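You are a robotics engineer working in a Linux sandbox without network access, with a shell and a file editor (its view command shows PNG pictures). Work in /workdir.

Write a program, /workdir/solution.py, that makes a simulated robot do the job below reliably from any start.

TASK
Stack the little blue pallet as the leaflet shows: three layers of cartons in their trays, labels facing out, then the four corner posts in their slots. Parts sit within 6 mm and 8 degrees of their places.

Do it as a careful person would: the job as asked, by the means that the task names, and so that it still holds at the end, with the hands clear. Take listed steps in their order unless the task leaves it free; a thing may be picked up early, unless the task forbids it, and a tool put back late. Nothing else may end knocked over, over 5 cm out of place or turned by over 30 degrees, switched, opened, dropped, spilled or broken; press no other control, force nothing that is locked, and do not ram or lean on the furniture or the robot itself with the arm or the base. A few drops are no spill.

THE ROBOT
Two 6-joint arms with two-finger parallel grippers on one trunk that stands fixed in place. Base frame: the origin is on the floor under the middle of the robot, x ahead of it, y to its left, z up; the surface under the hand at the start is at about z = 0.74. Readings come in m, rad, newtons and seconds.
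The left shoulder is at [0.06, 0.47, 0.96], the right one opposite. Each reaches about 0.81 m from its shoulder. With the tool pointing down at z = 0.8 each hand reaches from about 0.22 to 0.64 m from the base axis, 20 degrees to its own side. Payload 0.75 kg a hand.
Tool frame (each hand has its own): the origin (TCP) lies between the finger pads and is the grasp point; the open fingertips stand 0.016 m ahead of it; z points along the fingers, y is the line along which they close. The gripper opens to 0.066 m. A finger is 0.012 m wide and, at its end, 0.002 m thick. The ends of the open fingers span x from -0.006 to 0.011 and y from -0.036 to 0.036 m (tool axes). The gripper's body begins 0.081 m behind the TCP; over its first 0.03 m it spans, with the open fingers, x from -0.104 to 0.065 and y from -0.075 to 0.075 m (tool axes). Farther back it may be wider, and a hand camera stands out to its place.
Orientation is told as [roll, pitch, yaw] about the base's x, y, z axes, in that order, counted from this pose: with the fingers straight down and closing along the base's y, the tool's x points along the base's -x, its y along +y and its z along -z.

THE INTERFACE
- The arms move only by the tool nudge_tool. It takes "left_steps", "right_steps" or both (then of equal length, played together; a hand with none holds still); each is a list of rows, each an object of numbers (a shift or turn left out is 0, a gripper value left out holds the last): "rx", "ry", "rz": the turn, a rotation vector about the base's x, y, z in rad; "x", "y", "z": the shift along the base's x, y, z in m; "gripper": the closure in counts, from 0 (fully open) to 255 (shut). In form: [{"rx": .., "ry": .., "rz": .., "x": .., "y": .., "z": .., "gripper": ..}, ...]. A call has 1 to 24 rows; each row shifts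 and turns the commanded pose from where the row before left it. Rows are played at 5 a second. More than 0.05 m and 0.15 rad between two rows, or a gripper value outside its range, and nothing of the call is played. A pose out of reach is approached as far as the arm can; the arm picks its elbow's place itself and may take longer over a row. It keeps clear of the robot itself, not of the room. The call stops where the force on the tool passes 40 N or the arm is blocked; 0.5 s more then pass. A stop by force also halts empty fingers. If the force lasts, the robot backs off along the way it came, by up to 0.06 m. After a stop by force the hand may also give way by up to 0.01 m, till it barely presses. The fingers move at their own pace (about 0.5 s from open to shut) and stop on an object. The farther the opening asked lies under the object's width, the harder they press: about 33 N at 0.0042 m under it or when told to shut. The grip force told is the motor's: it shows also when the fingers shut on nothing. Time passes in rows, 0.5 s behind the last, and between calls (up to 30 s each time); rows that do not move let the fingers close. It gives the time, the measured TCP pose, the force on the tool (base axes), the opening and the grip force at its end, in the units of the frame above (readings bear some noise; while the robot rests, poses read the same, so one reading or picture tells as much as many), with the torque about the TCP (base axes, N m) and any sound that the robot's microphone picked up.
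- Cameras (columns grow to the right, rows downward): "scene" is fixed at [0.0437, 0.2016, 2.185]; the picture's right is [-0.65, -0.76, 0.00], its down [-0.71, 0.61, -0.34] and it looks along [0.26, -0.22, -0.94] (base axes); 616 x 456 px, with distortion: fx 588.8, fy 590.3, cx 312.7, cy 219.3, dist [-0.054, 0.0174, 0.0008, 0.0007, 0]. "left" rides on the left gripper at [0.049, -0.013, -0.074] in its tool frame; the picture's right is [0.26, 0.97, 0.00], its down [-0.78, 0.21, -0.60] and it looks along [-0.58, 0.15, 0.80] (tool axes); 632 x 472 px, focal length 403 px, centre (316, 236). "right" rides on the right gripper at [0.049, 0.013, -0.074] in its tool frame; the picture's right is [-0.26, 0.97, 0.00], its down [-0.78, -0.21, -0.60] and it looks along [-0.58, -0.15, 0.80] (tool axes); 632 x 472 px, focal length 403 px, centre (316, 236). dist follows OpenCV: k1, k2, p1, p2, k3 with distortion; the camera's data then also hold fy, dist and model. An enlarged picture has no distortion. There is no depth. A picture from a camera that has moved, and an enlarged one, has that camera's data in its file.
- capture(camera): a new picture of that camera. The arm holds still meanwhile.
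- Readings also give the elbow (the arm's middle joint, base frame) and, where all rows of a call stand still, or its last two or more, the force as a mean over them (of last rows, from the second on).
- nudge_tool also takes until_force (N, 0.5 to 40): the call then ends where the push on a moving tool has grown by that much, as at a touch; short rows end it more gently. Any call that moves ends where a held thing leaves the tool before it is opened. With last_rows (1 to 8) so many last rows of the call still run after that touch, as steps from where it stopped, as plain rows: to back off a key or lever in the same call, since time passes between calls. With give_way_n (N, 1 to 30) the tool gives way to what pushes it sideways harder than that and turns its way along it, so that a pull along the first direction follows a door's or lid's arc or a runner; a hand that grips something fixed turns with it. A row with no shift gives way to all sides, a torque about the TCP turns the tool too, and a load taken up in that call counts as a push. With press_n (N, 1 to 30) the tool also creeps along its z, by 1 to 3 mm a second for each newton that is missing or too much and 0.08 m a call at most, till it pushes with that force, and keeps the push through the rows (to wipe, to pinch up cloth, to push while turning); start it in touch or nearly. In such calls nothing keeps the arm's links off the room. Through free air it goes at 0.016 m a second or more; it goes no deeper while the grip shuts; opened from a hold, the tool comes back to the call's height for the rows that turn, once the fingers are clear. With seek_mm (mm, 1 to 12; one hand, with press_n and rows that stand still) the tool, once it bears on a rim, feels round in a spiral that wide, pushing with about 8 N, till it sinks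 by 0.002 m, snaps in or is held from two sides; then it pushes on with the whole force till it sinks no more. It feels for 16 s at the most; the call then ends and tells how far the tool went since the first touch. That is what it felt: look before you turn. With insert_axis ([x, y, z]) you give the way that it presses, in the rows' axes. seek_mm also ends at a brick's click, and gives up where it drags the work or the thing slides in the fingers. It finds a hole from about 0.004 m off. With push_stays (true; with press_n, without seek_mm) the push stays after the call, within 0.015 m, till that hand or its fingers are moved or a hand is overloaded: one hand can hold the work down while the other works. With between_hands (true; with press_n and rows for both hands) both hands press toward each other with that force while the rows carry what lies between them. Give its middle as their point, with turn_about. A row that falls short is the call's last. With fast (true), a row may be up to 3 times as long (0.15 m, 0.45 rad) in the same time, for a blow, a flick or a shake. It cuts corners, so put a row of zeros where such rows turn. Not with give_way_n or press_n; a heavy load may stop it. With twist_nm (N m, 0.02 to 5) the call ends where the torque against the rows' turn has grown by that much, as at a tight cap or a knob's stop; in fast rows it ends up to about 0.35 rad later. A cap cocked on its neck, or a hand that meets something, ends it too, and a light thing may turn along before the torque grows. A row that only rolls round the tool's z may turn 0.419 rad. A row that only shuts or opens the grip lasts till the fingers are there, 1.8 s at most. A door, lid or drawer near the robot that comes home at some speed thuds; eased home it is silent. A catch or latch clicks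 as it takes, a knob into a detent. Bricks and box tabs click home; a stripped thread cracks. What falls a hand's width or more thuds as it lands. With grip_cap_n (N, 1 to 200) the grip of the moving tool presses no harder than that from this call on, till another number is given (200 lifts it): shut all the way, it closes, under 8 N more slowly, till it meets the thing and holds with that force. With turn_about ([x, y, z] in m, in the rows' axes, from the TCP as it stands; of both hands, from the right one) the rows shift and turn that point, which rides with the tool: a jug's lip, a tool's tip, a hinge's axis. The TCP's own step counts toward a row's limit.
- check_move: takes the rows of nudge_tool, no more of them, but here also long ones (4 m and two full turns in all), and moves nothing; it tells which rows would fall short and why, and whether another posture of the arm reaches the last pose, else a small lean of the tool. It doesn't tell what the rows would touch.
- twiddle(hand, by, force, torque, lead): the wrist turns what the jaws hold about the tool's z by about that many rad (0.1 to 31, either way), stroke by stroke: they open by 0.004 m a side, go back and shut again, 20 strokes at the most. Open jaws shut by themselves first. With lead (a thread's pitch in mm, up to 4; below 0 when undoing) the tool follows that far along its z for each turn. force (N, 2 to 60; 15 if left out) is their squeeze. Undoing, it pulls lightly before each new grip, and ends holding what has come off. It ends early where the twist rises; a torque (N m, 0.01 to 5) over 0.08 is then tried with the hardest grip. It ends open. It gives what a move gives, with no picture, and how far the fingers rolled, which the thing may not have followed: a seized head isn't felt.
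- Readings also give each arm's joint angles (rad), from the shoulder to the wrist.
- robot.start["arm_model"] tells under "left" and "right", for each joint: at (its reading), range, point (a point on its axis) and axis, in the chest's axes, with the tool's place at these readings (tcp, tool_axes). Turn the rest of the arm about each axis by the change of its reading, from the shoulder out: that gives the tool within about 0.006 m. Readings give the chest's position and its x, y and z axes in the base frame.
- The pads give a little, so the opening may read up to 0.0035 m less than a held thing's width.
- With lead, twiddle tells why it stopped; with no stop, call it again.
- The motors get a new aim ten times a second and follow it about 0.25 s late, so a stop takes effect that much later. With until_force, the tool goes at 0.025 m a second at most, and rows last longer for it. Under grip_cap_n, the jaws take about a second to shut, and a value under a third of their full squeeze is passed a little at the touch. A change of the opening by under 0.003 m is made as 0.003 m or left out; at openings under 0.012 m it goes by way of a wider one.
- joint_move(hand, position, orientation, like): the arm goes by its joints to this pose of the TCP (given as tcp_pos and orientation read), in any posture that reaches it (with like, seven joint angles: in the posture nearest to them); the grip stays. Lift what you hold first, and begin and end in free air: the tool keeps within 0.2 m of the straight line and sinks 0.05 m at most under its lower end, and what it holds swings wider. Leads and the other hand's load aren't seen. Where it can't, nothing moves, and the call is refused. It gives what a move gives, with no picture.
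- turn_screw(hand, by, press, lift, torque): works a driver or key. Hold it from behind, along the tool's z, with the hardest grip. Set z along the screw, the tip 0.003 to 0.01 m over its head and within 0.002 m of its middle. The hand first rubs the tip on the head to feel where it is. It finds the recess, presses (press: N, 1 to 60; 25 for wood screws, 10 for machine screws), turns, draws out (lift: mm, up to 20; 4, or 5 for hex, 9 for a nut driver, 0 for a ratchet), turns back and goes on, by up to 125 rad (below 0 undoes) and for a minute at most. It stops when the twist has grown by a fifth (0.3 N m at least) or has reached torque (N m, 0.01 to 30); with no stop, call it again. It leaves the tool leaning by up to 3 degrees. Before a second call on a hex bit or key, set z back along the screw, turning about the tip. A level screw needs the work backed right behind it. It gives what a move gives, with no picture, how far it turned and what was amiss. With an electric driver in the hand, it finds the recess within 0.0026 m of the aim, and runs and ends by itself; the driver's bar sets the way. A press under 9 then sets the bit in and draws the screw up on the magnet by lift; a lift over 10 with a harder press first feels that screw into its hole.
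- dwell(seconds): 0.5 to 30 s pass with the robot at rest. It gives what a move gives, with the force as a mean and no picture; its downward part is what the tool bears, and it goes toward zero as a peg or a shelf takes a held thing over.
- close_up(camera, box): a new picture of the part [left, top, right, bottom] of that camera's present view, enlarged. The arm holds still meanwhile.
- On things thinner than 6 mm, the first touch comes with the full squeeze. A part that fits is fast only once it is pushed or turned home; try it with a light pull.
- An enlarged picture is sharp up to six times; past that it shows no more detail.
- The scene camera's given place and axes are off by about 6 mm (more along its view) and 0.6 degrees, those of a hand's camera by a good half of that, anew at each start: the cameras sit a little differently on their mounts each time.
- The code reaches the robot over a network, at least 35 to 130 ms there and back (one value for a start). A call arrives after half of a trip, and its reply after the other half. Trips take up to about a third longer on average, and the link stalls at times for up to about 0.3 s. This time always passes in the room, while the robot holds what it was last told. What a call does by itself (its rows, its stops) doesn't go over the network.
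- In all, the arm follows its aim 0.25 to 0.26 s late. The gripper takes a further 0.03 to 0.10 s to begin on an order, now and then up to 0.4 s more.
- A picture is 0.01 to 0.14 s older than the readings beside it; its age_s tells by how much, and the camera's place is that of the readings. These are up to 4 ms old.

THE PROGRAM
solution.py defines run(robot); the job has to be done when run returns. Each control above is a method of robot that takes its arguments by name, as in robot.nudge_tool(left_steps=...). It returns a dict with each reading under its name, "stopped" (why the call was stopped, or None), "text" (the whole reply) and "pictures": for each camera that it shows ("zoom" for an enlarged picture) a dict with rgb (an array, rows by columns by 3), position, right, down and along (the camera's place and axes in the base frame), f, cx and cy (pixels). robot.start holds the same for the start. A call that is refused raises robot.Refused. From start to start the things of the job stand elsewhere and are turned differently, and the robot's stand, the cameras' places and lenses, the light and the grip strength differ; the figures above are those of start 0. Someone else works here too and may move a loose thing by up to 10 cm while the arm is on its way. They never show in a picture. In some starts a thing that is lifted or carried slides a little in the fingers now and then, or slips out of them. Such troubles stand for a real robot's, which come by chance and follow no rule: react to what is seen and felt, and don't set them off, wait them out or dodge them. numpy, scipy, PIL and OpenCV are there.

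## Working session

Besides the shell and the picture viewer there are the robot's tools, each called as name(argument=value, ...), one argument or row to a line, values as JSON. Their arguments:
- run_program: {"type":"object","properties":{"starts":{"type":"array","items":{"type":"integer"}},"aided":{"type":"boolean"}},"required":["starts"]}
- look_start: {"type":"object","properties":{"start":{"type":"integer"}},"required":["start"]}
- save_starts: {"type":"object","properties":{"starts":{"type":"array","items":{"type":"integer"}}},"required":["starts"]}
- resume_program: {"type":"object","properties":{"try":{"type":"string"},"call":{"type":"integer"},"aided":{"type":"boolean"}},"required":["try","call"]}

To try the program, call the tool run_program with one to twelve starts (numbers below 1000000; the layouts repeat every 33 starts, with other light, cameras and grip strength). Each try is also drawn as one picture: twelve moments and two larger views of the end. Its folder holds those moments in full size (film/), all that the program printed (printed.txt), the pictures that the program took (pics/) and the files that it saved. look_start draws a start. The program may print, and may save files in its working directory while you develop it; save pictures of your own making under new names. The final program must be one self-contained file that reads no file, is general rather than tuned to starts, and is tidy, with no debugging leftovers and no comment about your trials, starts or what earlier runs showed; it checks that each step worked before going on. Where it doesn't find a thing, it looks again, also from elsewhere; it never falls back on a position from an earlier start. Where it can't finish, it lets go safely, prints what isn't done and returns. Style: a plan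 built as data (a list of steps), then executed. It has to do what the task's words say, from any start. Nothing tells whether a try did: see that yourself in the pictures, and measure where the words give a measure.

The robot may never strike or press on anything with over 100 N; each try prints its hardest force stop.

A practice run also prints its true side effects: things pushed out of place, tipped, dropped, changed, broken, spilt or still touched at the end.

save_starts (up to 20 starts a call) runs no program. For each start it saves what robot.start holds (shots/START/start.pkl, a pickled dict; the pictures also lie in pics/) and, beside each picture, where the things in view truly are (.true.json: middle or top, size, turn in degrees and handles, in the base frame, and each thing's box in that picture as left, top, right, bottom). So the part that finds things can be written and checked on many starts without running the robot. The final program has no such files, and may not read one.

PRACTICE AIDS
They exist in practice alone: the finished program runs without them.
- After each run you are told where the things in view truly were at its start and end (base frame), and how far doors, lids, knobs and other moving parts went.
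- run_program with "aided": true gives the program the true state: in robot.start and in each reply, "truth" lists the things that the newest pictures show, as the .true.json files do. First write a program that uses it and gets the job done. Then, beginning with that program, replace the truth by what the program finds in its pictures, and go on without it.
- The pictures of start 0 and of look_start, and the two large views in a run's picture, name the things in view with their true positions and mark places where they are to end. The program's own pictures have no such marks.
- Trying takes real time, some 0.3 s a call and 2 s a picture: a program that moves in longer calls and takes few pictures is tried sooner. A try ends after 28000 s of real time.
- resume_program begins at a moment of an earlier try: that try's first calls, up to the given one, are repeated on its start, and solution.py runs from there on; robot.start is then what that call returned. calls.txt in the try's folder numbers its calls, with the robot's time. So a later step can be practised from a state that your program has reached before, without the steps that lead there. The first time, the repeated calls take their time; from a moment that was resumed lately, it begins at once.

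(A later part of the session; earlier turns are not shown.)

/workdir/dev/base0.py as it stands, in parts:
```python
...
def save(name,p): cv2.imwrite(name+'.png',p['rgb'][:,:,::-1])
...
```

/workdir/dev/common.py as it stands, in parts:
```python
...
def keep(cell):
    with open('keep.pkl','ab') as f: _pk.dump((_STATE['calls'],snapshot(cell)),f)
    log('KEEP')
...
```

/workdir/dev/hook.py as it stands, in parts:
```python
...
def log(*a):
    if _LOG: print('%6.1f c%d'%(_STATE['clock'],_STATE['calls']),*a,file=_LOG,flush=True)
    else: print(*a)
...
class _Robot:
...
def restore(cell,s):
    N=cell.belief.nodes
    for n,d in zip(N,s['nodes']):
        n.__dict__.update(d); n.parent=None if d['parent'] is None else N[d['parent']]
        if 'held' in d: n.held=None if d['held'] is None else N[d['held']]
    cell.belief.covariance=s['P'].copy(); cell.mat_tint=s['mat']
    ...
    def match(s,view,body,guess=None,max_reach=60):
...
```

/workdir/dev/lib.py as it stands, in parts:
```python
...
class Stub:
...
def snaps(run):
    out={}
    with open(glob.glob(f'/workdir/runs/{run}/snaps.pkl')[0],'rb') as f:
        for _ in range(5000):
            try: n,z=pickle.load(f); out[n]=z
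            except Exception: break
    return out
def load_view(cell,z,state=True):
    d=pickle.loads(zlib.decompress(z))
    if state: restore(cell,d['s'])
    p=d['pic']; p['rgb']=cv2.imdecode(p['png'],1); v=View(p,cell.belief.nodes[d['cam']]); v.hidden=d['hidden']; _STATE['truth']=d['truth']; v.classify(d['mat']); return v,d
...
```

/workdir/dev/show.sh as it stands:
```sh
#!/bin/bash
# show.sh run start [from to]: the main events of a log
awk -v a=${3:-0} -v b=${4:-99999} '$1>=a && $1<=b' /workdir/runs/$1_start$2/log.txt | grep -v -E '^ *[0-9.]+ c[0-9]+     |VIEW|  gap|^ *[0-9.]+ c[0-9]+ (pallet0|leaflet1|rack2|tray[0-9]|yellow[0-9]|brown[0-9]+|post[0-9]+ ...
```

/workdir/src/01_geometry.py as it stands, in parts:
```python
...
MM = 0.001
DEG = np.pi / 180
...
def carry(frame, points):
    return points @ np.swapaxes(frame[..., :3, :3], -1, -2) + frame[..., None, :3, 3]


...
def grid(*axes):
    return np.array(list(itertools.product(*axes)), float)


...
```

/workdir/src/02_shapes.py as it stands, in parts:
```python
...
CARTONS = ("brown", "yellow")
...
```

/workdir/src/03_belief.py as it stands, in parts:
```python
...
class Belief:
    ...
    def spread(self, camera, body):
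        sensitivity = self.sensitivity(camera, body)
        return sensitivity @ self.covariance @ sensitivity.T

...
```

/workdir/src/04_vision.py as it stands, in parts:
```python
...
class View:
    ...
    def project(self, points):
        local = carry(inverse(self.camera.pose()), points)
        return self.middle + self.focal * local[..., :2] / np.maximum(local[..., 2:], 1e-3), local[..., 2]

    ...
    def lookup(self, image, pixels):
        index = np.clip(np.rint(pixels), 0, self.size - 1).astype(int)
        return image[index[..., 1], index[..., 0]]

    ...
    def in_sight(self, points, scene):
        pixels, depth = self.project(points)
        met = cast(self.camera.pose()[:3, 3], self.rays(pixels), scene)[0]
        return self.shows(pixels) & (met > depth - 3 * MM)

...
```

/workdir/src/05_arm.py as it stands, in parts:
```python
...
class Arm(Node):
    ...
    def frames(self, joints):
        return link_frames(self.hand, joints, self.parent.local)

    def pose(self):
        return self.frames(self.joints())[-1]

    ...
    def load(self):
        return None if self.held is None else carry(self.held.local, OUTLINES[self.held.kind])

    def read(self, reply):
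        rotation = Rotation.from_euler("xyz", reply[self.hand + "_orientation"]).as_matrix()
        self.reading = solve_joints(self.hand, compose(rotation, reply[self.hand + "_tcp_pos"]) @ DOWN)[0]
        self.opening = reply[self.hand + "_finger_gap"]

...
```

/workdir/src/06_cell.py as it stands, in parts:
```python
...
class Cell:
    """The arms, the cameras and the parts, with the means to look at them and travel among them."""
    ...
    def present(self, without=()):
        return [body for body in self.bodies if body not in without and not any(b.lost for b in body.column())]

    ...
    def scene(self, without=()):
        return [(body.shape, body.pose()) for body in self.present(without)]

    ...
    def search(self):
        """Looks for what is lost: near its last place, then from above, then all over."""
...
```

```bash
cd /workdir && cat >> dev/lib.py <<'E'
def keeps(run):
    out=[]
    with open(f'/workdir/runs/{run}/keep.pkl','rb') as f:
        for _ in range(500):
            try: c,z=pickle.load(f); out.append((c,pickle.loads(zlib.decompress(z))))
            except Exception: break
    return out
def state(z): return pickle.loads(zlib.decompress(z))
E
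cat > tmp/lag.py <<'E'
exec(open('/workdir/dev/lib.py').read())
for run in ('017_start9','017_start1','017_start7'):
    S=snaps(run); print(run)
    for n in sorted(S)[20::len(S)//14]:
        d=state(S[n])['s']; a=d['nodes'][5]
        print(n,'%.0f'%d['clock'],a['hand'],a['extra_lag'].ravel()/DEG,a['adrift'])
E
python tmp/lag.py; sed -n 715,760p runs/017_start9/log.txt | cut -c1-150; ls runs/017_start9 | grep -v jpg; sed -n 165,180p runs/017_start9/calls.txt | cut -c1-200
```

```text
017_start9
21 97 right [ 0.08  0.07  0.28 -0.21 -0.09 -0.02 -0.02 -0.2  -0.08 -0.06 -0.11  0.17] False
40 179 right [-0.05  0.21 -0.29 -0.11  0.4  -0.16 -0.02  0.12 -0.03  0.04  0.19  0.11] False
59 260 right [-0.11  0.34 -0.16 -0.16  0.12 -0.01 -0.01  0.02 -0.02  0.03  0.02  0.07] False
78 352 right [-0.17  0.14 -0.04 -0.05  0.21  0.05 -0.1   0.03  0.03  0.01 -0.04 -0.19] False
97 486 right [-0.31 -0.6   1.81 -0.78 -2.   -0.31  0.22 -0.9   2.    1.17 -1.39  0.12] False
116 600 right [-0.22 -0.75  1.79 -1.25 -1.73 -1.22  0.23 -0.48  1.96  1.67 -1.55  1.14] False
135 747 right [-0.16 -0.46  1.69 -1.94 -1.63 -2.   -0.03 -0.41  1.5   2.   -0.91  1.38] False
154 882 right [ 0.02 -1.25  1.7  -1.94 -1.71 -1.83  0.47 -0.69  2.    1.79 -1.24  2.  ] False
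173 1012 right [ 0.18 -0.84  1.57 -2.   -1.46 -1.85  0.49 -0.68  1.84  1.79 -0.54  2.  ] False
192 1149 right [-0.46 -1.41  2.   -1.87 -1.95 -1.88  0.3  -1.25  2.    1.49 -1.14  2.  ] False
211 1282 right [ 0.19 -0.69  1.08 -2.   -1.03 -1.46  0.43 -0.57  1.59  1.38  0.43  2.  ] False
230 1433 right [ 0.13 -0.57  0.53 -2.   -0.55 -1.21  0.38 -0.1   1.24  1.76  0.32  1.7 ] False
249 1563 right [-0.79 -1.3   1.87 -2.   -2.   -2.    0.72 -0.29  2.    2.   -0.49  2.  ] False
268 1650 right [-1.42 -1.24  2.   -2.   -2.   -2.    1.23 -1.38  2.    2.   -1.89  2.  ] False
017_start1
21 115 right [ 0.1  -0.08 -0.05  0.06 -0.04 -0.01 -0.14 -0.04 -0.1   0.08  0.28 -0.21] False
47 268 right [-0.02 -0.15 -0.15  0.01  0.24 -0.17 -0.06  0.08 -0.16  0.04  0.16 -0.27] False
73 445 right [ 0.02  0.09 -0.46  0.11  0.18 -0.26 -0.06  0.09 -0.27  0.07  0.45 -0.18] False
99 582 right [ 0.13  0.16 -0.81  0.04  0.4  -0.13 -0.11  0.43 -0.36  0.22  0.59 -0.28] False
125 675 right [ 0.09  0.43 -0.75 -0.09  0.4  -0.14 -0.07  0.27 -0.35  0.23  0.43 -0.25] False
151 756 right [ 0.13  0.27 -0.79 -0.24  0.05 -0.21 -0.01  0.13 -0.13  0.    0.35 -0.22] False
177 842 right [ 0.03  0.44 -1.12 -0.15  0.32 -0.19  0.08  0.43 -0.21  0.18  0.69 -0.14] False
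203 938 right [ 0.12  0.29 -0.73 -0.13  0.45 -0.09  0.06  0.28 -0.38  0.37  0.51 -0.23] False
229 1027 right [ 0.03  0.24 -0.56 -0.07  0.2  -0.26  0.16 -0.05 -0.25  0.29  0.62 -0.34] False
255 1117 right [ 0.19  0.06 -0.41 -0.32  0.13 -0.17  0.32  0.07 -0.06 -0.02  0.5  -0.09] False
281 1195 right [ 0.24  0.17 -0.46 -0.36  0.13  0.09  0.43  0.2  -0.05  0.49  0.56  0.07] False
307 1300 right [ 0.19  0.12 -0.62 -0.39  0.03 -0.14  0.26  0.24  0.02  0.49  0.55 -0.18] False
333 1384 right [ 0.25  0.19 -0.32 -0.31  0.03 -0.1   0.36 -0.01 -0.01  0.34  0.41 -0.18] False
359 1474 right [ 0.27  0.02 -0.32 -0.51 -0.08  0.18  0.43 -0.03  0.24  0.05  0.42 -0.12] False
017_start7
21 115 right [-0.03 -0.43  0.35 -0.02  0.1   0.06 -0.01 -0.25 -0.03 -0.08  0.01  0.1 ] False
47 268 right [-0.1  -0.12  0.12 -0.13  0.22  0.01  0.01 -0.2   0.19  0.09  0.32 -0.05] False
73 438 right [-0.12 -0.28 -0.16  0.09  0.29 -0.21 -0.12 -0.13  0.05  0.02  0.34 -0.15] False
99 587 right [ 0.04  0.01 -0.48 -0.01  0.36 -0.3  -0.12  0.14 -0.25  0.08  0.49  0.15] False
125 682 right [ 0.15  0.11 -0.58 -0.14  0.51  0.17  0.02  0.23 -0.08  0.23  0.16  0.1 ] False
151 772 right [ 0.43  0.11 -0.74 -0.46  0.19 -0.   -0.15  0.14  0.13 -0.03  0.18  0.42] False
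177 855 right [ 0.48  0.42 -0.62 -0.33  0.11  0.18  0.02  0.23 -0.04  0.32  0.35  0.23] False
203 967 right [ 0.16  0.34 -0.78 -0.3   0.44  0.13  0.07  0.4  -0.18  0.4   0.37  0.19] False
229 1059 right [ 0.18  0.27 -0.77 -0.2   0.33 -0.03  0.02  0.36 -0.07  0.29  0.28  0.3 ] False
255 1152 right [ 0.21  0.51 -1.03 -0.27  0.11 -0.16 -0.04  0.51 -0.18  0.12  0.23  0.35] False
281 1238 right [ 0.01  0.42 -1.35 -0.04  0.28  0.03  0.17  0.68 -0.17  0.21  0.52  0.11] False
307 1341 right [ 0.03  0.11 -1.19 -0.14  0.33 -0.21  0.04  0.5   0.    0.15  0.57 -0.07] False
333 1438 right [ 0.01  0.18 -1.05  0.02  0.39 -0.14 -0.11  0.29 -0.02  0.24  0.39 -0.05] False
359 1530 right [ 0.17  0.32 -0.94 -0.39  0.23 -0.16 -0.03  0.21 -0.12  0.11  0.48  0.12] False
 338.3 c163     brown10   ok sh 1.00 su 1.00 L 300 chi  0.1 [ 0.07 -0.07  0.06  0.    0.    0.01]
 338.3 c163     brown11   ok sh 0.99 su 0.97 L 518 chi  0.3 [-0.06  0.03  0.06 -0.01  0.09  0.02]
 338.3 c163     brown14   ok sh 1.00 su 1.00 L 250 chi  0.3 [-0.11  0.01 -0.12  0.01 -0.01  0.03]
 338.3 c163     brown15   ok sh 1.00 su 1.00 L 368 chi  0.2 [ 0.05 -0.04  0.09  0.03 -0.   -0.05]
 338.3 c163     brown13   ok sh 1.00 su 1.00 L  48 chi  0.4 [-0.02  0.15  0.01  0.01  0.   -0.03]
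 344.3 c166   gap 42.0
 344.3 c166 SETDOWN [ 0.36 -0.33]
 352.1 c169 VIEW 78 cam right
 352.1 c169     brown10   ok sh 0.94 su 0.76 L 282 chi  1.3 [-0.81 -0.03 -0.4  -0.54  0.29  0.22]
 352.1 c169     yellow6   ok sh 1.00 su 1.00 L 313 chi  0.2 [ 0.01  0.01 -0.12  0.04 -0.04 -0.03]
 352.1 c169 ADOPT brown17 False [ 0.34 -0.36]
 352.1 c169 ADOPT brown17 False [ 0.34 -0.32]
 352.1 c169 ADOPT brown17 False [ 0.34 -0.4 ]
 357.7 c172 STOPPED stopped in row 6 (right hand): the force on the tool passed its limit at 40 N (the readings are from after the stop); the commande
left_tcp_pos: [0.272, 0.6461, 1.0764]
left_orientation: [0.068, 0.004, 0.642]
left_force: [1.2, 0.3, 1.3]
left_wrist_torque: [-0.08, 0.1, 0.02]
left_finger_gap: 0.066
left_grip_force: 0.0
left_joint angles: [-0.644, -0.274, 0.0, 1.808, -0.068, 1.611, -0.005]
left_elbow: [0.0408, 0.4559, 1.265]
right_tcp_pos: [0.3514, -0.3336, 0.7886]
right_orientation: [-0.052, 0.043, -1.643]
right_force: [-2.5, -0.7, 1.4]
right_wrist_torque: [-0.08, -0.21, 0.03]
right_finger_gap: 0.0423
right_grip_
 357.7 c172 SETBACK the right arm was stopped: stopped in row 6 (right hand): the force on the tool passed its limit at 40 N (the readings are from af
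 359.8 c173 SETDOWN [ 0.36 -0.35]
 369.7 c176 VIEW 79 cam right
 369.7 c176     brown10   NO sh 0.09 su 0.02 L 284 chi  0.0 [-0.    0.01  0.01 -0.01  0.   -0.01]
 369.7 c176     brown10   NO sh 0.27 su 0.02 L 307 chi  7.0 [-6.27  0.12  4.98  0.52  5.06 -0.22]
 369.7 c176     brown10   ok sh 0.99 su 0.86 L 228 chi 10.4 [-10.2    0.1    7.74   0.92  33.21  -0.13]
 369.7 c176 ADOPT brown17 False [ 0.36 -0.35]
 369.7 c176 SETBACK a pose is out of the right arm's reach
 369.7 c176 SETDOWN [ 0.36 -0.33]
 374.9 c178 VIEW 80 cam right
 374.9 c178     brown10   ok sh 0.84 su 0.60 L 227 chi  0.2 [-0.12 -0.09  0.16 -0.11  0.54  0.12]
 374.9 c178     yellow8   ok sh 0.89 su 0.48 L 123 chi  1.5 [-0.53  0.26 -0.    0.01  0.02  0.02]
 374.9 c178 ADOPT brown17 False [ 0.37 -0.38]
 380.7 c181     sink 4.6 [4.61 0.84]
 382.6 c182     sink 2.5 [4.94 1.02]
 384.4 c183     sink 0.3 [4.28 1.49]
 387.4 c186 VIEW 81 cam right
 387.4 c186     brown10   ok sh 0.95 su 0.86 L 411 chi  0.3 [ 0.51  0.46  0.17 -0.01  0.07 -0.31]
calls.txt
film
film.png
keep.pkl
log.txt
pics
printed.txt
snaps.pkl
solution.py
165 342.3 s nudge_tool
166 344.3 s nudge_tool
167 348.2 s nudge_tool
168 352.1 s nudge_tool
169 352.2 s capture
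170 354.4 s nudge_tool
171 356.1 s nudge_tool
172 357.7 s nudge_tool
173 359.8 s nudge_tool
174 365.1 s nudge_tool
175 369.7 s nudge_tool
176 369.8 s capture
177 374.9 s nudge_tool
178 375.0 s capture
179 377.3 s nudge_tool
180 378.9 s nudge_tool
```

```bash
cd /workdir && cat > tmp/col.py <<'E'
exec(open('/workdir/dev/lib.py').read())
rows=[]
for run in sorted(glob.glob('/workdir/runs/01[67]_start*')):
    r=os.path.basename(run); s=int(r.split('start')[1])
    if not os.path.exists(run+'/snaps.pkl'): continue
    S=snaps(r); cell=Cell(Stub(s)); _STATE['cell']=cell; keys=sorted(S)
    for n in keys[:40]+keys[40:-1:4]:
        if n+1 not in S: continue
        try: v,d=load_view(cell,S[n])
        except Exception as e: print(r,n,e); break
        if n<8: 
            d2=state(S[n+1]); 
            if d['cam']==d2['cam'] and d['cam'] not in(3,7): restore(cell,d2['s'])
        sc=cell.scene()
        for b in cell.present():
            if b.kind in CARTONS and v.frames(b):
                sp=cell.belief.spread(v.camera,b)
                if np.sqrt(np.trace(sp[:3,:3]))>4e-3 and d['cam'] in(3,7): continue
                pts=carry(b.pose(),grid(np.linspace(-34,34,7),(-15,15),(40,))*MM); ok=v.in_sight(pts,sc)
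                if ok.sum()<6: continue
                px=v.project(pts[ok])[0]; rgb=np.median(v.lookup(v.rgb,px),0); t=np.median(v.lookup(v.tints,px),0)
                rows.append([int(r[:3]),s,n,d['cam'],cell.bodies.index(b),b.kind=='yellow',*rgb,*t,*d['mat'],b.parent is None])
    print(r,len(rows),flush=True)
np.save('/workdir/tmp/col.npy',np.array(rows,float))
E
time python tmp/col.py; python -c "import matplotlib; print(matplotlib.__version__)"
```

```text
016_start1 51
016_start12 165
016_start3 222
016_start5 340
016_start7 427
016_start9 536
017_start0 744
017_start1 1009
017_start11 1166
017_start14 1451
017_start2 1742
017_start3 2068
017_start4 2119
017_start6 2365
017_start7 2630
017_start9 2959
real	0m36.028s
user	0m34.387s
sys	0m1.552s
Traceback (most recent call last):
  File "<string>", line 1, in <module>
    import matplotlib; print(matplotlib.__version__)
    ^^^^^^^^^^^^^^^^^
ModuleNotFoundError: No module named 'matplotlib'
```

```bash
cd /workdir && cat > tmp/col2.py <<'E'
import numpy as np,cv2
np.set_printoptions(precision=2,suppress=True,linewidth=200)
R=np.load('tmp/col.npy')
red,yel=R[:,9],R[:,10]; gb=yel-red/2
im=np.full((600,1200,3),255,np.uint8)
for r,a,b,g in zip(R,red,yel,gb):
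    c=(0,160,0) if r[5] else (0,0,220)
    cv2.circle(im,(int(a*800),int(599-b*550)),2,c,-1)
    cv2.circle(im,(int(600+r[7]*2.3),int(599-g*700)),2,c,-1)
for k in range(11):
    cv2.putText(im,'%.1f'%(k/10),(0,int(599-k*55)),0,.4,(0,0,0)); cv2.putText(im,'%.1f'%(k/10),(int(k*80),595),0,.4,(0,0,0)) if k<7 else 0; cv2.putText(im,'%.1f'%(k/10),(600,int(599-k*70)),0,.4,(0,0,0))
cv2.line(im,(160,599),(int((.2+.35)*800),49),(0,0,0))
cv2.imwrite('tmp/p.png',im)
for s in sorted(set(R[:,1])):
    for cam in sorted(set(R[:,3])):
        m=(R[:,1]==s)&(R[:,3]==cam)&(R[:,-1]==1)
        if m.sum()==0: continue
        o=f'{s:.0f} cam{cam:.0f} mat {R[m][0,12:15]}'
        for y in(0,1):
            k=m&(R[:,5]==y)
            if k.sum(): o+=f" | {'BY'[y]} n{k.sum():3d} rgb {np.median(R[k,6:9],0).astype(int)} gb {np.percentile(gb[k],[3,50,97])}"
        print(o)
E
python tmp/col2.py
```

```text
0 cam3 mat [-0.2   0.01  4.84] | B n  9 rgb [169 140  93] gb [0.24 0.26 0.28]
0 cam7 mat [-0.15  0.06  4.87] | B n 20 rgb [165 129  82] gb [0.18 0.27 0.29] | Y n 16 rgb [197 160  68] gb [0.58 0.61 0.65]
0 cam8 mat [-0.14  0.07  4.88] | B n 93 rgb [176 140  91] gb [0.22 0.25 0.29] | Y n 38 rgb [211 172  74] gb [0.54 0.58 0.64]
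1 cam3 mat [-0.14  0.06  4.8 ] | B n 27 rgb [185 142  93] gb [0.22 0.25 0.28]
1 cam7 mat [-0.12  0.12  5.03] | B n 29 rgb [188 143  85] gb [0.24 0.29 0.31] | Y n 13 rgb [237 201  95] gb [0.48 0.52 0.63]
1 cam8 mat [-0.11  0.07  4.95] | B n163 rgb [187 143  91] gb [0.24 0.26 0.28] | Y n 47 rgb [233 187  86] gb [0.2  0.57 0.62]
2 cam3 mat [-0.19  0.01  4.76] | B n 21 rgb [147 118  76] gb [0.25 0.28 0.29] | Y n  6 rgb [176 151  76] gb [0.33 0.53 0.63]
2 cam7 mat [-0.19 -0.03  4.96] | B n 27 rgb [168 138  93] gb [0.24 0.28 0.3 ] | Y n 12 rgb [194 165  76] gb [0.55 0.61 0.66]
2 cam8 mat [-0.2   0.    4.89] | B n166 rgb [162 134  88] gb [0.21 0.26 0.29] | Y n 36 rgb [190 161  73] gb [0.57 0.6  0.62]
3 cam3 mat [-0.13  0.06  4.88] | B n 47 rgb [199 155 101] gb [0.21 0.26 0.28] | Y n  5 rgb [241 196  89] gb [0.59 0.62 0.62]
3 cam7 mat [-0.12  0.1   4.95] | B n 43 rgb [218 165 102] gb [0.25 0.28 0.29] | Y n 10 rgb [197 155  63] gb [0.57 0.61 0.65]
3 cam8 mat [-0.13  0.07  4.9 ] | B n173 rgb [199 157 105] gb [0.2  0.23 0.27] | Y n 52 rgb [214 173  78] gb [0.53 0.57 0.61]
4 cam3 mat [-0.16  0.06  4.74] | B n  4 rgb [151 118  76] gb [0.25 0.26 0.29]
4 cam7 mat [-0.12  0.08  4.76] | B n  7 rgb [189 144  93] gb [-0.03  0.25  0.29] | Y n  3 rgb [200 160  71] gb [0.51 0.59 0.6 ]
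4 cam8 mat [-0.16  0.05  4.84] | B n 25 rgb [173 138  90] gb [0.24 0.26 0.28] | Y n 12 rgb [202 168  73] gb [0.57 0.59 0.64]
5 cam3 mat [-0.16  0.04  4.89] | B n  4 rgb [181 142  90] gb [0.27 0.27 0.29]
5 cam7 mat [-0.17  0.03  4.96] | B n 13 rgb [182 144  91] gb [0.23 0.26 0.3 ] | Y n 15 rgb [229 193  85] gb [0.53 0.6  0.65]
5 cam8 mat [-0.22 -0.03  4.99] | B n 27 rgb [175 148 101] gb [0.24 0.27 0.29] | Y n 14 rgb [230 207  99] gb [0.53 0.57 0.62]
6 cam3 mat [-0.19  0.02  4.75] | B n  1 rgb [168 136  88] gb [0.26 0.26 0.26]
6 cam7 mat [-0.17  0.04  4.99] | B n 11 rgb [179 144  90] gb [0.27 0.29 0.32] | Y n 12 rgb [199 166  72] gb [0.58 0.62 0.67]
6 cam8 mat [-0.17  0.02  5.04] | B n117 rgb [186 150 102] gb [0.22 0.26 0.29] | Y n 53 rgb [225 190  90] gb [0.53 0.54 0.63]
7 cam3 mat [-0.09  0.13  4.68] | B n 54 rgb [178 130  81] gb [0.18 0.27 0.29] | Y n 13 rgb [225 172  72] gb [0.22 0.6  0.66]
7 cam7 mat [-0.13  0.08  4.75] | B n 32 rgb [157 120  76] gb [0.24 0.26 0.28] | Y n 12 rgb [188 150  64] gb [0.56 0.62 0.64]
7 cam8 mat [-0.16  0.06  4.89] | B n152 rgb [178 138  88] gb [0.23 0.26 0.29] | Y n 49 rgb [226 187  85] gb [0.54 0.56 0.61]
9 cam3 mat [-0.16  0.01  5.08] | B n 36 rgb [207 166 113] gb [0.24 0.26 0.29] | Y n  5 rgb [196 155 103] gb [0.25 0.27 0.28]
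9 cam7 mat [-0.19 -0.05  5.01] | B n 79 rgb [184 150 106] gb [0.24 0.27 0.29] | Y n 33 rgb [199 171  86] gb [0.52 0.57 0.63]
9 cam8 mat [-0.12  0.04  5.1 ] | B n162 rgb [211 166 114] gb [0.23 0.25 0.27] | Y n 95 rgb [232 189  98] gb [0.26 0.56 0.59]
11 cam3 mat [-0.2  -0.03  4.73] | B n  1 rgb [145 116  79] gb [0.26 0.26 0.26]
11 cam7 mat [-0.23 -0.03  4.72] | B n 28 rgb [146 124  83] gb [0.24 0.27 0.31] | Y n  9 rgb [203 181  84] gb [0.4  0.58 0.62]
11 cam8 mat [-0.26 -0.07  4.84] | B n 62 rgb [147 127  89] gb [0.24 0.26 0.28] | Y n 27 rgb [189 174  86] gb [0.53 0.58 0.64]
12 cam3 mat [-0.21 -0.05  4.8 ] | B n  9 rgb [118  98  72] gb [0.05 0.13 0.29] | Y n 11 rgb [176 152  74] gb [0.45 0.56 0.64]
12 cam7 mat [-0.17  0.01  4.96] | B n 20 rgb [171 134  86] gb [0.25 0.28 0.31] | Y n  6 rgb [201 166  77] gb [0.58 0.6  0.62]
12 cam8 mat [-0.23 -0.08  4.86] | B n 30 rgb [151 129  94] gb [0.23 0.25 0.28] | Y n 12 rgb [182 161  83] gb [0.55 0.58 0.59]
14 cam3 mat [-0.13  0.08  4.75] | B n 24 rgb [154 118  75] gb [0.23 0.26 0.29] | Y n  4 rgb [193 154  64] gb [0.57 0.6  0.64]
14 cam7 mat [-0.19 -0.01  4.86] | B n 19 rgb [181 146  98] gb [0.25 0.29 0.3 ] | Y n  6 rgb [184 155  71] gb [0.56 0.6  0.61]
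14 cam8 mat [-0.16  0.04  4.94] | B n160 rgb [183 145  96] gb [0.24 0.26 0.29] | Y n 43 rgb [218 180  80] gb [0.55 0.58 0.61]
```

View /workdir/tmp/p.png

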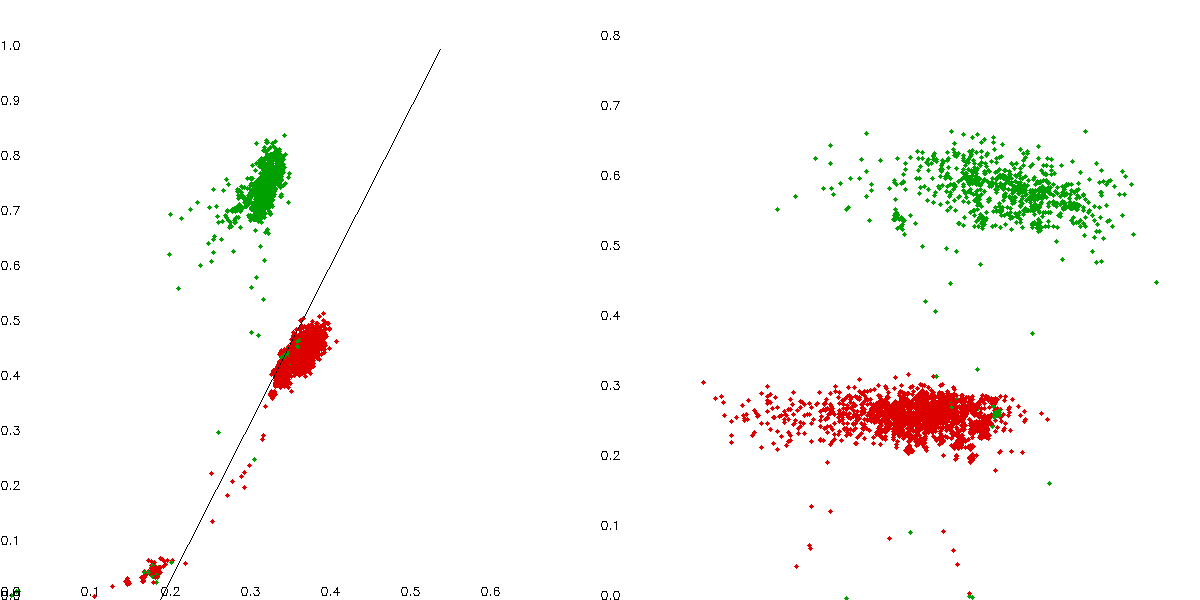

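```bash
cd /workdir && cat > tmp/slides.py <<'E'
import glob,re,numpy as np
for f in sorted(glob.glob('/workdir/runs/01[4-9]_start*/log.txt')):
    held=None; out=[]; n=0
    for l in open(f):
        m=re.search(r'PICK \w+ (\w+)',l)
        if m: cand=m.group(1); held=None
        if '  gap' in l and 'finger' not in l: held=cand; n+=1
        if 'released' in l or 'SETBACK' in l: held=None
        if 'SOUND' in l: out.append('SOUND '+l[:8])
        m=re.match(r' *([\d.]+) c\d+ +(\w+) +(ok|NO) sh.*\[(.*)\]',l)
        if m and m.group(2)==held:
            v=np.array(m.group(4).split(),float)
            if m.group(3)=='NO' or np.abs(v[:3]).max()>3 or np.abs(v[3:]).max()>3: out.append(f"{m.group(1)} {held} {m.group(3)} {np.round(v,1).tolist()}")
    print(f.split('/')[3],n,'picks',len(out)); [print('    ',o) for o in out[:5]]
E
python tmp/slides.py 2>&1 | cut -c1-130 | tail -75
```

```text
014_start2 0 picks 0
014_start7 0 picks 0
015_start12 0 picks 0
015_start5 0 picks 0
015_start7 0 picks 0
015_start9 0 picks 0
016_start1 4 picks 5
     94.8 brown13 NO [2.0, 0.0, -0.8, 0.3, -0.4, -0.3]
     94.8 brown13 NO [2.4, 0.0, -1.1, 0.4, -0.2, -0.3]
     131.2 brown17 NO [-1.2, -0.4, -0.8, -0.9, 0.5, 0.0]
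     192.8 brown16 NO [1.7, -0.0, -1.1, 0.4, 0.0, -0.1]
     192.8 brown16 NO [2.1, -0.0, -1.4, 0.4, 0.1, -0.1]
016_start12 31 picks 12
     345.5 tray3 NO [-0.8, 0.0, -0.1, -0.0, -0.0, 0.5]
     676.1 brown16 NO [1.0, -0.1, -0.9, 0.3, -0.1, -0.1]
     676.1 brown16 NO [1.2, -0.1, -1.0, 0.3, -0.1, -0.1]
     842.8 post19 NO [0.6, 0.4, -0.3, 0.1, -0.2, 0.1]
     880.2 post20 NO [0.3, 0.1, 1.1, 1.0, -0.8, 0.0]
016_start3 1 picks 2
     103.4 brown11 NO [1.4, -0.2, -1.2, 0.2, 0.0, -0.0]
     103.4 brown11 NO [1.7, -0.3, -1.4, 0.2, 0.1, -0.0]
016_start5 36 picks 17
     473.3 yellow9 NO [0.4, 0.2, -0.7, 0.5, 0.2, -0.2]
     475.5 yellow9 NO [0.6, -0.0, -0.3, 0.0, 0.6, -0.2]
     475.5 yellow9 NO [0.9, 0.0, -0.4, 0.2, 1.0, -0.2]
     674.1 tray4 NO [3.5, 0.1, 0.1, -0.0, 0.0, -0.9]
     674.1 tray4 NO [3.6, 0.0, 0.0, -0.0, 0.0, -0.9]
016_start7 6 picks 2
     281.1 brown14 NO [0.4, -0.1, -0.4, 0.0, -0.1, -0.0]
     281.1 brown14 NO [0.5, -0.1, -0.5, -0.0, -0.2, -0.0]
016_start9 5 picks 3
     217.9 tray4 NO [-1.4, -0.0, -0.2, -0.0, -0.5, 0.1]
     251.3 tray4 NO [-1.5, -0.0, -0.2, 0.0, -0.5, -0.2]
     251.3 tray4 NO [-1.6, -0.0, -0.2, -0.0, -0.6, 0.1]
017_start0 12 picks 1
     377.2 tray4 NO [0.0, -0.0, 0.0, 0.0, 0.0, 0.0]
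017_start1 13 picks 0
017_start11 14 picks 2
     387.2 brown13 NO [-2.8, 0.2, 3.7, -0.6, 0.8, 0.9]
     387.2 brown13 ok [-4.4, -1.7, 3.5, -4.0, 1.7, 1.6]
017_start14 17 picks 1
     656.5 yellow8 NO [-0.1, 1.0, 0.1, -0.7, -0.1, 0.1]
017_start2 15 picks 0
017_start3 15 picks 6
     677.5 yellow9 NO [0.0, 0.1, 0.0, -0.0, 0.0, -0.1]
     677.5 yellow9 NO [1.6, -1.2, 3.5, 1.0, -2.4, -1.5]
     677.5 yellow9 NO [-18.2, -11.1, 2.3, 1.0, -1.6, 5.0]
     688.9 yellow9 NO [1.9, -2.8, -0.0, 0.0, -0.0, -1.0]
     688.9 yellow9 NO [4.0, -2.4, 0.2, 0.0, -0.0, -0.6]
017_start4 0 picks 0
017_start6 17 picks 1
     532.2 tray3 NO [1.2, -1.1, 0.0, 0.3, 0.3, -1.0]
017_start7 12 picks 1
     563.5 tray5 NO [0.0, -0.0, -0.0, -0.0, -0.0, 0.0]
017_start9 27 picks 0
```

```bash
cd /workdir && awk '$1>=660 && $1<=720' runs/017_start3/log.txt | grep -v -E "brown1|post|pallet0|rack2|leaflet|tray" | cut -c1-130 | head -50; awk '$1>=375 && $1<=400' runs/017_start11/log.txt | grep -E "brown13|VIEW|gap|SET" | cut -c1-130;  awk '$1>=645 && $1<=670' runs/017_start14/log.txt | grep -E "yellow8|VIEW|gap|SET" | cut -c1-130
```

```text
 664.0 c374 VIEW 104 cam right
 664.0 c374     yellow9   ok sh 1.00 su 1.00 L 330 chi  0.4 [ 0.19 -0.02  0.07 -0.02  0.01 -0.08]
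 672.2 c379   gap 44.8
 672.2 c379 SETDOWN [ 0.61 -0.48]
 677.5 c381 VIEW 105 cam right
 677.5 c381     yellow9   NO sh 0.00 su 0.01 L 290 chi  0.0 [ 0.01  0.06  0.   -0.02  0.01 -0.06]
 677.5 c381     yellow9   NO sh 0.09 su 0.03 L 285 chi  3.9 [ 1.59 -1.2   3.52  1.01 -2.43 -1.52]
 677.5 c381     yellow9   NO sh 0.32 su 0.03 L 159 chi 13.8 [-18.23 -11.09   2.34   0.95  -1.57   5.04]
 682.7 c384     sink 2.5 [-1.14 -3.21]
 684.3 c385     sink 2.4 [-1.44 -1.27]
 685.9 c386     sink 2.4 [-1.42  0.53]
 688.9 c389 VIEW 106 cam right
 688.9 c389     yellow9   NO sh 0.28 su 0.06 L 332 chi  4.0 [ 1.86 -2.85 -0.02  0.02 -0.   -0.98]
 688.9 c389     yellow9   NO sh 0.31 su 0.05 L 348 chi  6.8 [ 4.01 -2.41  0.2   0.01 -0.01 -0.58]
 688.9 c389     yellow9   ok sh 0.99 su 0.96 L 355 chi  7.6 [ 4.7  -7.58 -0.   -0.1  -0.09  7.8 ]
 688.9 c389   released yellow9 [ 3.03 -6.72  0.02 -0.08 -0.07  8.41]
 688.9 c390 VIEW 107 cam scene
 688.9 c390     yellow7   ok sh 0.97 su 0.91 L 594 chi  0.0 [-0.01 -0.01  0.   -0.05 -0.01 -0.  ]
 688.9 c390     yellow6   ok sh 1.00 su 1.00 L 594 chi  0.1 [-0.07 -0.01 -0.05 -0.   -0.01  0.  ]
 688.9 c390     yellow8   ok sh 0.97 su 0.93 L 488 chi  0.1 [ 0.04 -0.07  0.02  0.01  0.02 -0.03]
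 688.9 c390 PICK right yellow9 [ 0.6  -0.48] tilt 0 
 692.4 c392 VIEW 108 cam right
 692.4 c392     yellow9   ok sh 1.00 su 1.00 L 263 chi  0.7 [-0.21  0.21 -0.08 -0.04 -0.    0.11]
 701.7 c398   gap 42.0
 707.0 c400 VIEW 109 cam right
 707.0 c400     yellow9   ok sh 0.99 su 0.95 L 219 chi  1.5 [ 0.98  0.1  -0.86  0.27 -0.55 -0.01]
 707.0 c400     yellow6   ok sh 1.00 su 1.00 L 131 chi  0.1 [-0.   -0.03  0.01 -0.08  0.02  0.  ]
 711.3 c403 VIEW 110 cam right
 711.3 c403     yellow9   ok sh 0.97 su 0.81 L 175 chi  0.2 [ 0.28 -0.13 -0.2  -0.12 -0.22  0.02]
 711.3 c403     yellow7   ok sh 0.98 su 0.93 L 121 chi  0.0 [-0.   -0.    0.01 -0.    0.01 -0.02]
 711.3 c403     yellow8   NO sh 1.00 su 1.00 L  29 chi  0.4 [ 0.11 -0.13  0.14 -0.07  0.04 -0.02]
 711.3 c403     yellow6   ok sh 1.00 su 1.00 L 211 chi  0.5 [-0.11  0.09  0.19 -0.04  0.02  0.02]
 711.3 c403     yellow8   NO sh 1.00 su 1.00 L  29 chi  0.3 [ 0.07 -0.14  0.11 -0.08  0.03 -0.01]
 715.2 c405     sink -2.4 [-0.17  0.16]
 716.4 c406     sink 1.5 [2.19 0.24]
 718.0 c407     sink -0.9 [2.44 0.65]
 376.3 c202 VIEW 67 cam right
 376.3 c202     brown13   ok sh 0.91 su 0.61 L 523 chi  0.8 [ 0.53  0.04 -0.38 -0.01 -0.02 -0.2 ]
 382.1 c205   gap 43.7
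 382.1 c205 SETDOWN [ 0.56 -0.2 ]
 387.2 c207 VIEW 68 cam right
 387.2 c207     brown13   NO sh 0.52 su 0.17 L 396 chi 24.3 [-2.77  0.24  3.73 -0.57  0.76  0.86]
 387.2 c207     brown13   ok sh 0.93 su 0.66 L 404 chi 13.8 [-4.37 -1.72  3.51 -4.01  1.68  1.59]
 394.2 c212 VIEW 69 cam right
 394.2 c212     brown13   ok sh 1.00 su 0.97 L 496 chi  1.1 [ 0.98  0.01 -0.43  0.02 -0.13 -0.12]
 394.2 c212   released brown13 [ 0.09 -0.68 -0.16 -0.   -0.09 -0.2 ]
 394.2 c213 VIEW 70 cam scene
 394.2 c213 PICK right brown13 [ 0.56 -0.2 ] tilt 0 
 397.9 c215 VIEW 71 cam right
 397.9 c215     brown13   ok sh 1.00 su 1.00 L 289 chi  1.3 [-0.39 -0.25  0.27 -0.    0.04  0.04]
 647.6 c360   gap 44.7
 647.6 c360 SETDOWN [ 0.61 -0.53]
 656.5 c363 VIEW 104 cam right
 656.5 c363     yellow8   NO sh 0.32 su 0.03 L 277 chi  5.4 [-0.1   0.97  0.08 -0.74 -0.08  0.06]
 656.5 c363     yellow8   ok sh 0.62 su 0.24 L 278 chi  9.2 [ 0.1   1.    1.55 -2.34 -0.2   0.15]
 665.0 c369 VIEW 105 cam right
 665.0 c369     yellow8   ok sh 1.00 su 1.00 L 310 chi  1.0 [-0.03 -1.79  0.07  0.05 -0.01 -0.09]
 665.0 c369   released yellow8 [ 0.35 -3.18  0.    0.04 -0.01 -0.01]
 665.0 c370 VIEW 106 cam scene
 665.0 c370 PICK right yellow8 [ 0.61 -0.53] tilt 0 
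```

```bash
cd /workdir && tail -n 3 runs/017_start*/printed.txt | cut -c1-170; for s in 1 14; do W=110 dev/show.sh 017 $s | grep -E "STEP" | awk '{printf "%s ",$1}'; echo; done; for s in 6 11 14 3; do echo == $s; W=130 dev/show.sh 017 $s | grep -B2 SETBACK | head -14; done
```

```text
==> runs/017_start0/printed.txt <==
Stopped because no hand can take the part. Not done: carton 4 of layer 2, tray 3, carton 1 of layer 3, carton 2 of layer 3, carton 3 of layer 3, carton 4 of layer 3, post
t0.5 b2.8 b1.7 b1.1 b1.8 t0.6 y1.3 y0.8 y0.5 - - - - - - - - - - | setbacks 8
real 422 s, cpu 49 s, 101 pictures

==> runs/017_start1/printed.txt <==
Stopped because the pallet is not to be seen. Not done: tray 1, carton 1 of layer 1, carton 2 of layer 1, carton 3 of layer 1, carton 4 of layer 1, tray 2, carton 1 of la
- - - - - - - - - - - - - - - - - - - | setbacks 8
real 1231 s, cpu 129 s, 375 pictures

==> runs/017_start11/printed.txt <==
Stopped because no hand can take the part. Not done: carton 4 of layer 2, tray 3, carton 1 of layer 3, carton 2 of layer 3, carton 3 of layer 3, carton 4 of layer 3, post
t1.0 b1.8 b0.5 b0.9 b0.3 t0.4 y0.8 y0.5 y1.6 - - - - - - - - - - | setbacks 9
real 529 s, cpu 65 s, 120 pictures

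==> runs/017_start14/printed.txt <==
Stopped because the pallet is not to be seen. Not done: tray 1, carton 1 of layer 1, carton 2 of layer 1, carton 3 of layer 1, carton 4 of layer 1, tray 2, carton 1 of la
- - - - - - - - - - - - - - - - - - - | setbacks 9
real 1369 s, cpu 142 s, 397 pictures

==> runs/017_start2/printed.txt <==
Stopped because the pallet is not to be seen. Not done: tray 1, carton 1 of layer 1, carton 2 of layer 1, carton 3 of layer 1, carton 4 of layer 1, tray 2, carton 1 of la
- - - - - - - - - - - - - - - - - - - | setbacks 8
real 1777 s, cpu 376 s, 459 pictures

==> runs/017_start3/printed.txt <==
Stopped because the pallet is not to be seen. Not done: tray 1, carton 1 of layer 1, carton 2 of layer 1, carton 3 of layer 1, carton 4 of layer 1, tray 2, carton 1 of la
- - - - - - - - - - - - - - - - - - - | setbacks 11
real 1863 s, cpu 382 s, 472 pictures

==> runs/017_start4/printed.txt <==
Stopped because there is no room for the pallet within reach. Not done: draw the pallet within reach, tray 1, carton 1 of layer 1, carton 2 of layer 1, carton 3 of layer 
- - - - - - - - - - - - - - - - - - - | setbacks 0
real 64 s, cpu 11 s, 15 pictures

==> runs/017_start6/printed.txt <==
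Stopped because no hand can take the part. Not done: carton 4 of layer 2, tray 3, carton 1 of layer 3, carton 2 of layer 3, carton 3 of layer 3, carton 4 of layer 3, post
t0.7 b3.0 b0.8 b1.2 b1.4 t1.9 y2.3 y2.8 y3.0 - - - - - - - - - - | setbacks 10
real 634 s, cpu 71 s, 139 pictures

==> runs/017_start7/printed.txt <==
Stopped because the pallet is not to be seen. Not done: tray 1, carton 1 of layer 1, carton 2 of layer 1, carton 3 of layer 1, carton 4 of layer 1, tray 2, carton 1 of la
- - - - - - - - - - - - - - - - - - - | setbacks 8
real 1234 s, cpu 122 s, 376 pictures

==> runs/017_start9/printed.txt <==
Stopped because the fingers do not get round the brown. Not done: carton 2 of layer 1, carton 3 of layer 1, carton 4 of layer 1, tray 2, carton 1 of layer 2, carton 2 of 
t3.0 b2.8 - - - - - - - - - - - - - - - - - | setbacks 15
real 1360 s, cpu 222 s, 272 pictures
0.0 68.5 136.9 179.5 211.5 260.1 300.2 338.3 370.5 410.0 447.9 492.1 529.4 564.6 
0.0 60.5 188.0 269.9 299.2 343.1 393.9 470.8 509.1 553.6 592.2 629.3 702.2 736.2 
== 6
 202.4 c102 STEP tray 1
 202.4 c103 PICK right tray5 [ 0.6  -0.17] tilt 0 
 217.2 c110 SETBACK the fingers do not get round the tray
 219.9 c113 PICK right tray5 [ 0.6  -0.17] tilt 0 
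 231.3 c118 LOSE tray5
 231.3 c118 SETBACK the tray is not where it should be
--
 763.5 c441   stack tray3[1.7 0.3 0.1] yellow8[-22.2  45.   -0.2] yellow7[-40.9 -21.4   0. ] yellow9[ 25.4 -41.9   0.1]
 763.5 c441 STEP carton 4 of layer 2
 763.5 c442 SETBACK no hand can take the part
 765.6 c444   stack tray3[1.7 0.2 0.1] yellow8[-22.1  44.9  -0.2] yellow7[-40.8 -21.4  -0. ] yellow9[ 25.5 -42.    0.1]
 765.6 c445 SETBACK no hand can take the part
 767.7 c447   stack tray3[1.8 0.2 0.1] yellow8[-22.1  44.9  -0.2] yellow7[-40.8 -21.5  -0. ] yellow9[ 25.6 -42.    0.1]
 767.7 c448 SETBACK no hand can take the part
== 11
 355.7 c193 PICK right brown13 [ 0.64 -0.06] tilt 38 ROUGH
 366.2 c197 LOSE brown13
 366.2 c197 SETBACK the brown is not where it should be
--
 611.7 c342   stack tray4[-0.3 -0.3 -0.2] yellow6[-23.1  42.4  -0.1] yellow7[-43.5 -22.9  -0.1] yellow9[ 23.1 -44.4  -0.2]
 611.7 c342 STEP carton 4 of layer 2
 611.7 c343 SETBACK no hand can take the part
 614.2 c345   stack tray4[-0.2 -0.3 -0.2] yellow6[-23.   42.4  -0.1] yellow7[-43.5 -23.   -0.2] yellow9[ 23.2 -44.5  -0.2]
 614.2 c346 SETBACK no hand can take the part
 616.6 c348   stack tray4[-0.1 -0.4 -0.2] yellow6[-23.   42.3  -0.1] yellow7[-43.5 -23.   -0.2] yellow9[ 23.3 -44.6  -0.2]
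 616.6 c349 SETBACK no hand can take the part
 619.0 c351   stack tray4[-0.1 -0.4 -0.2] yellow6[-22.9  42.3  -0.1] yellow7[-43.5 -23.   -0.3] yellow9[ 23.2 -44.6  -0.2]
 619.0 c352 SETBACK no hand can take the part
 621.5 c354   stack tray4[-0.  -0.4 -0.2] yellow6[-22.9  42.3  -0.1] yellow7[-43.5 -23.   -0.3] yellow9[ 23.2 -44.6  -0.2]
== 14
 111.3 c52 SETDOWN [ 0.58 -0.53]
 128.2 c60   released brown15 [ 1.29 -0.19  0.05 -0.    0.01 -0.06]
 148.7 c69 SETBACK the pallet did not follow the hand
--
 820.8 c457 ADOPT tray4 False [0.77 0.2 ]
 867.3 c483 SEARCHED ['pallet0', 'tray4']
 867.3 c483 SETBACK the pallet is not to be seen
--
 936.5 c523 ADOPT tray4 True [0.79 0.18]
 985.5 c553 SEARCHED ['pallet0']
 985.5 c553 SETBACK the pallet is not to be seen
--
1064.8 c594 ADOPT tray4 False [0.79 0.18]
1115.0 c624 SEARCHED ['pallet0', 'tray4']
== 3
 330.9 c179 STEP carton 3 of layer 1
 330.9 c180 PICK right brown14 [ 0.56 -0.48] tilt 0 
 347.1 c187 SETBACK the fingers do not get round the brown
--
 355.7 c192 PICK right brown14 [ 0.56 -0.48] tilt 0 
 366.4 c197 LOSE brown14
 366.4 c197 SETBACK the brown is not where it should be
--
 593.9 c331 STEP carton 3 of layer 2
 593.9 c332 PICK right yellow6 [ 0.39 -0.39] tilt 0 
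 606.8 c337 SETBACK a pose is out of the right arm's reach
--
 910.2 c510 PICK right yellow7 [ 0.33 -0.13] tilt 0 
 923.4 c515 LOSE yellow7
```

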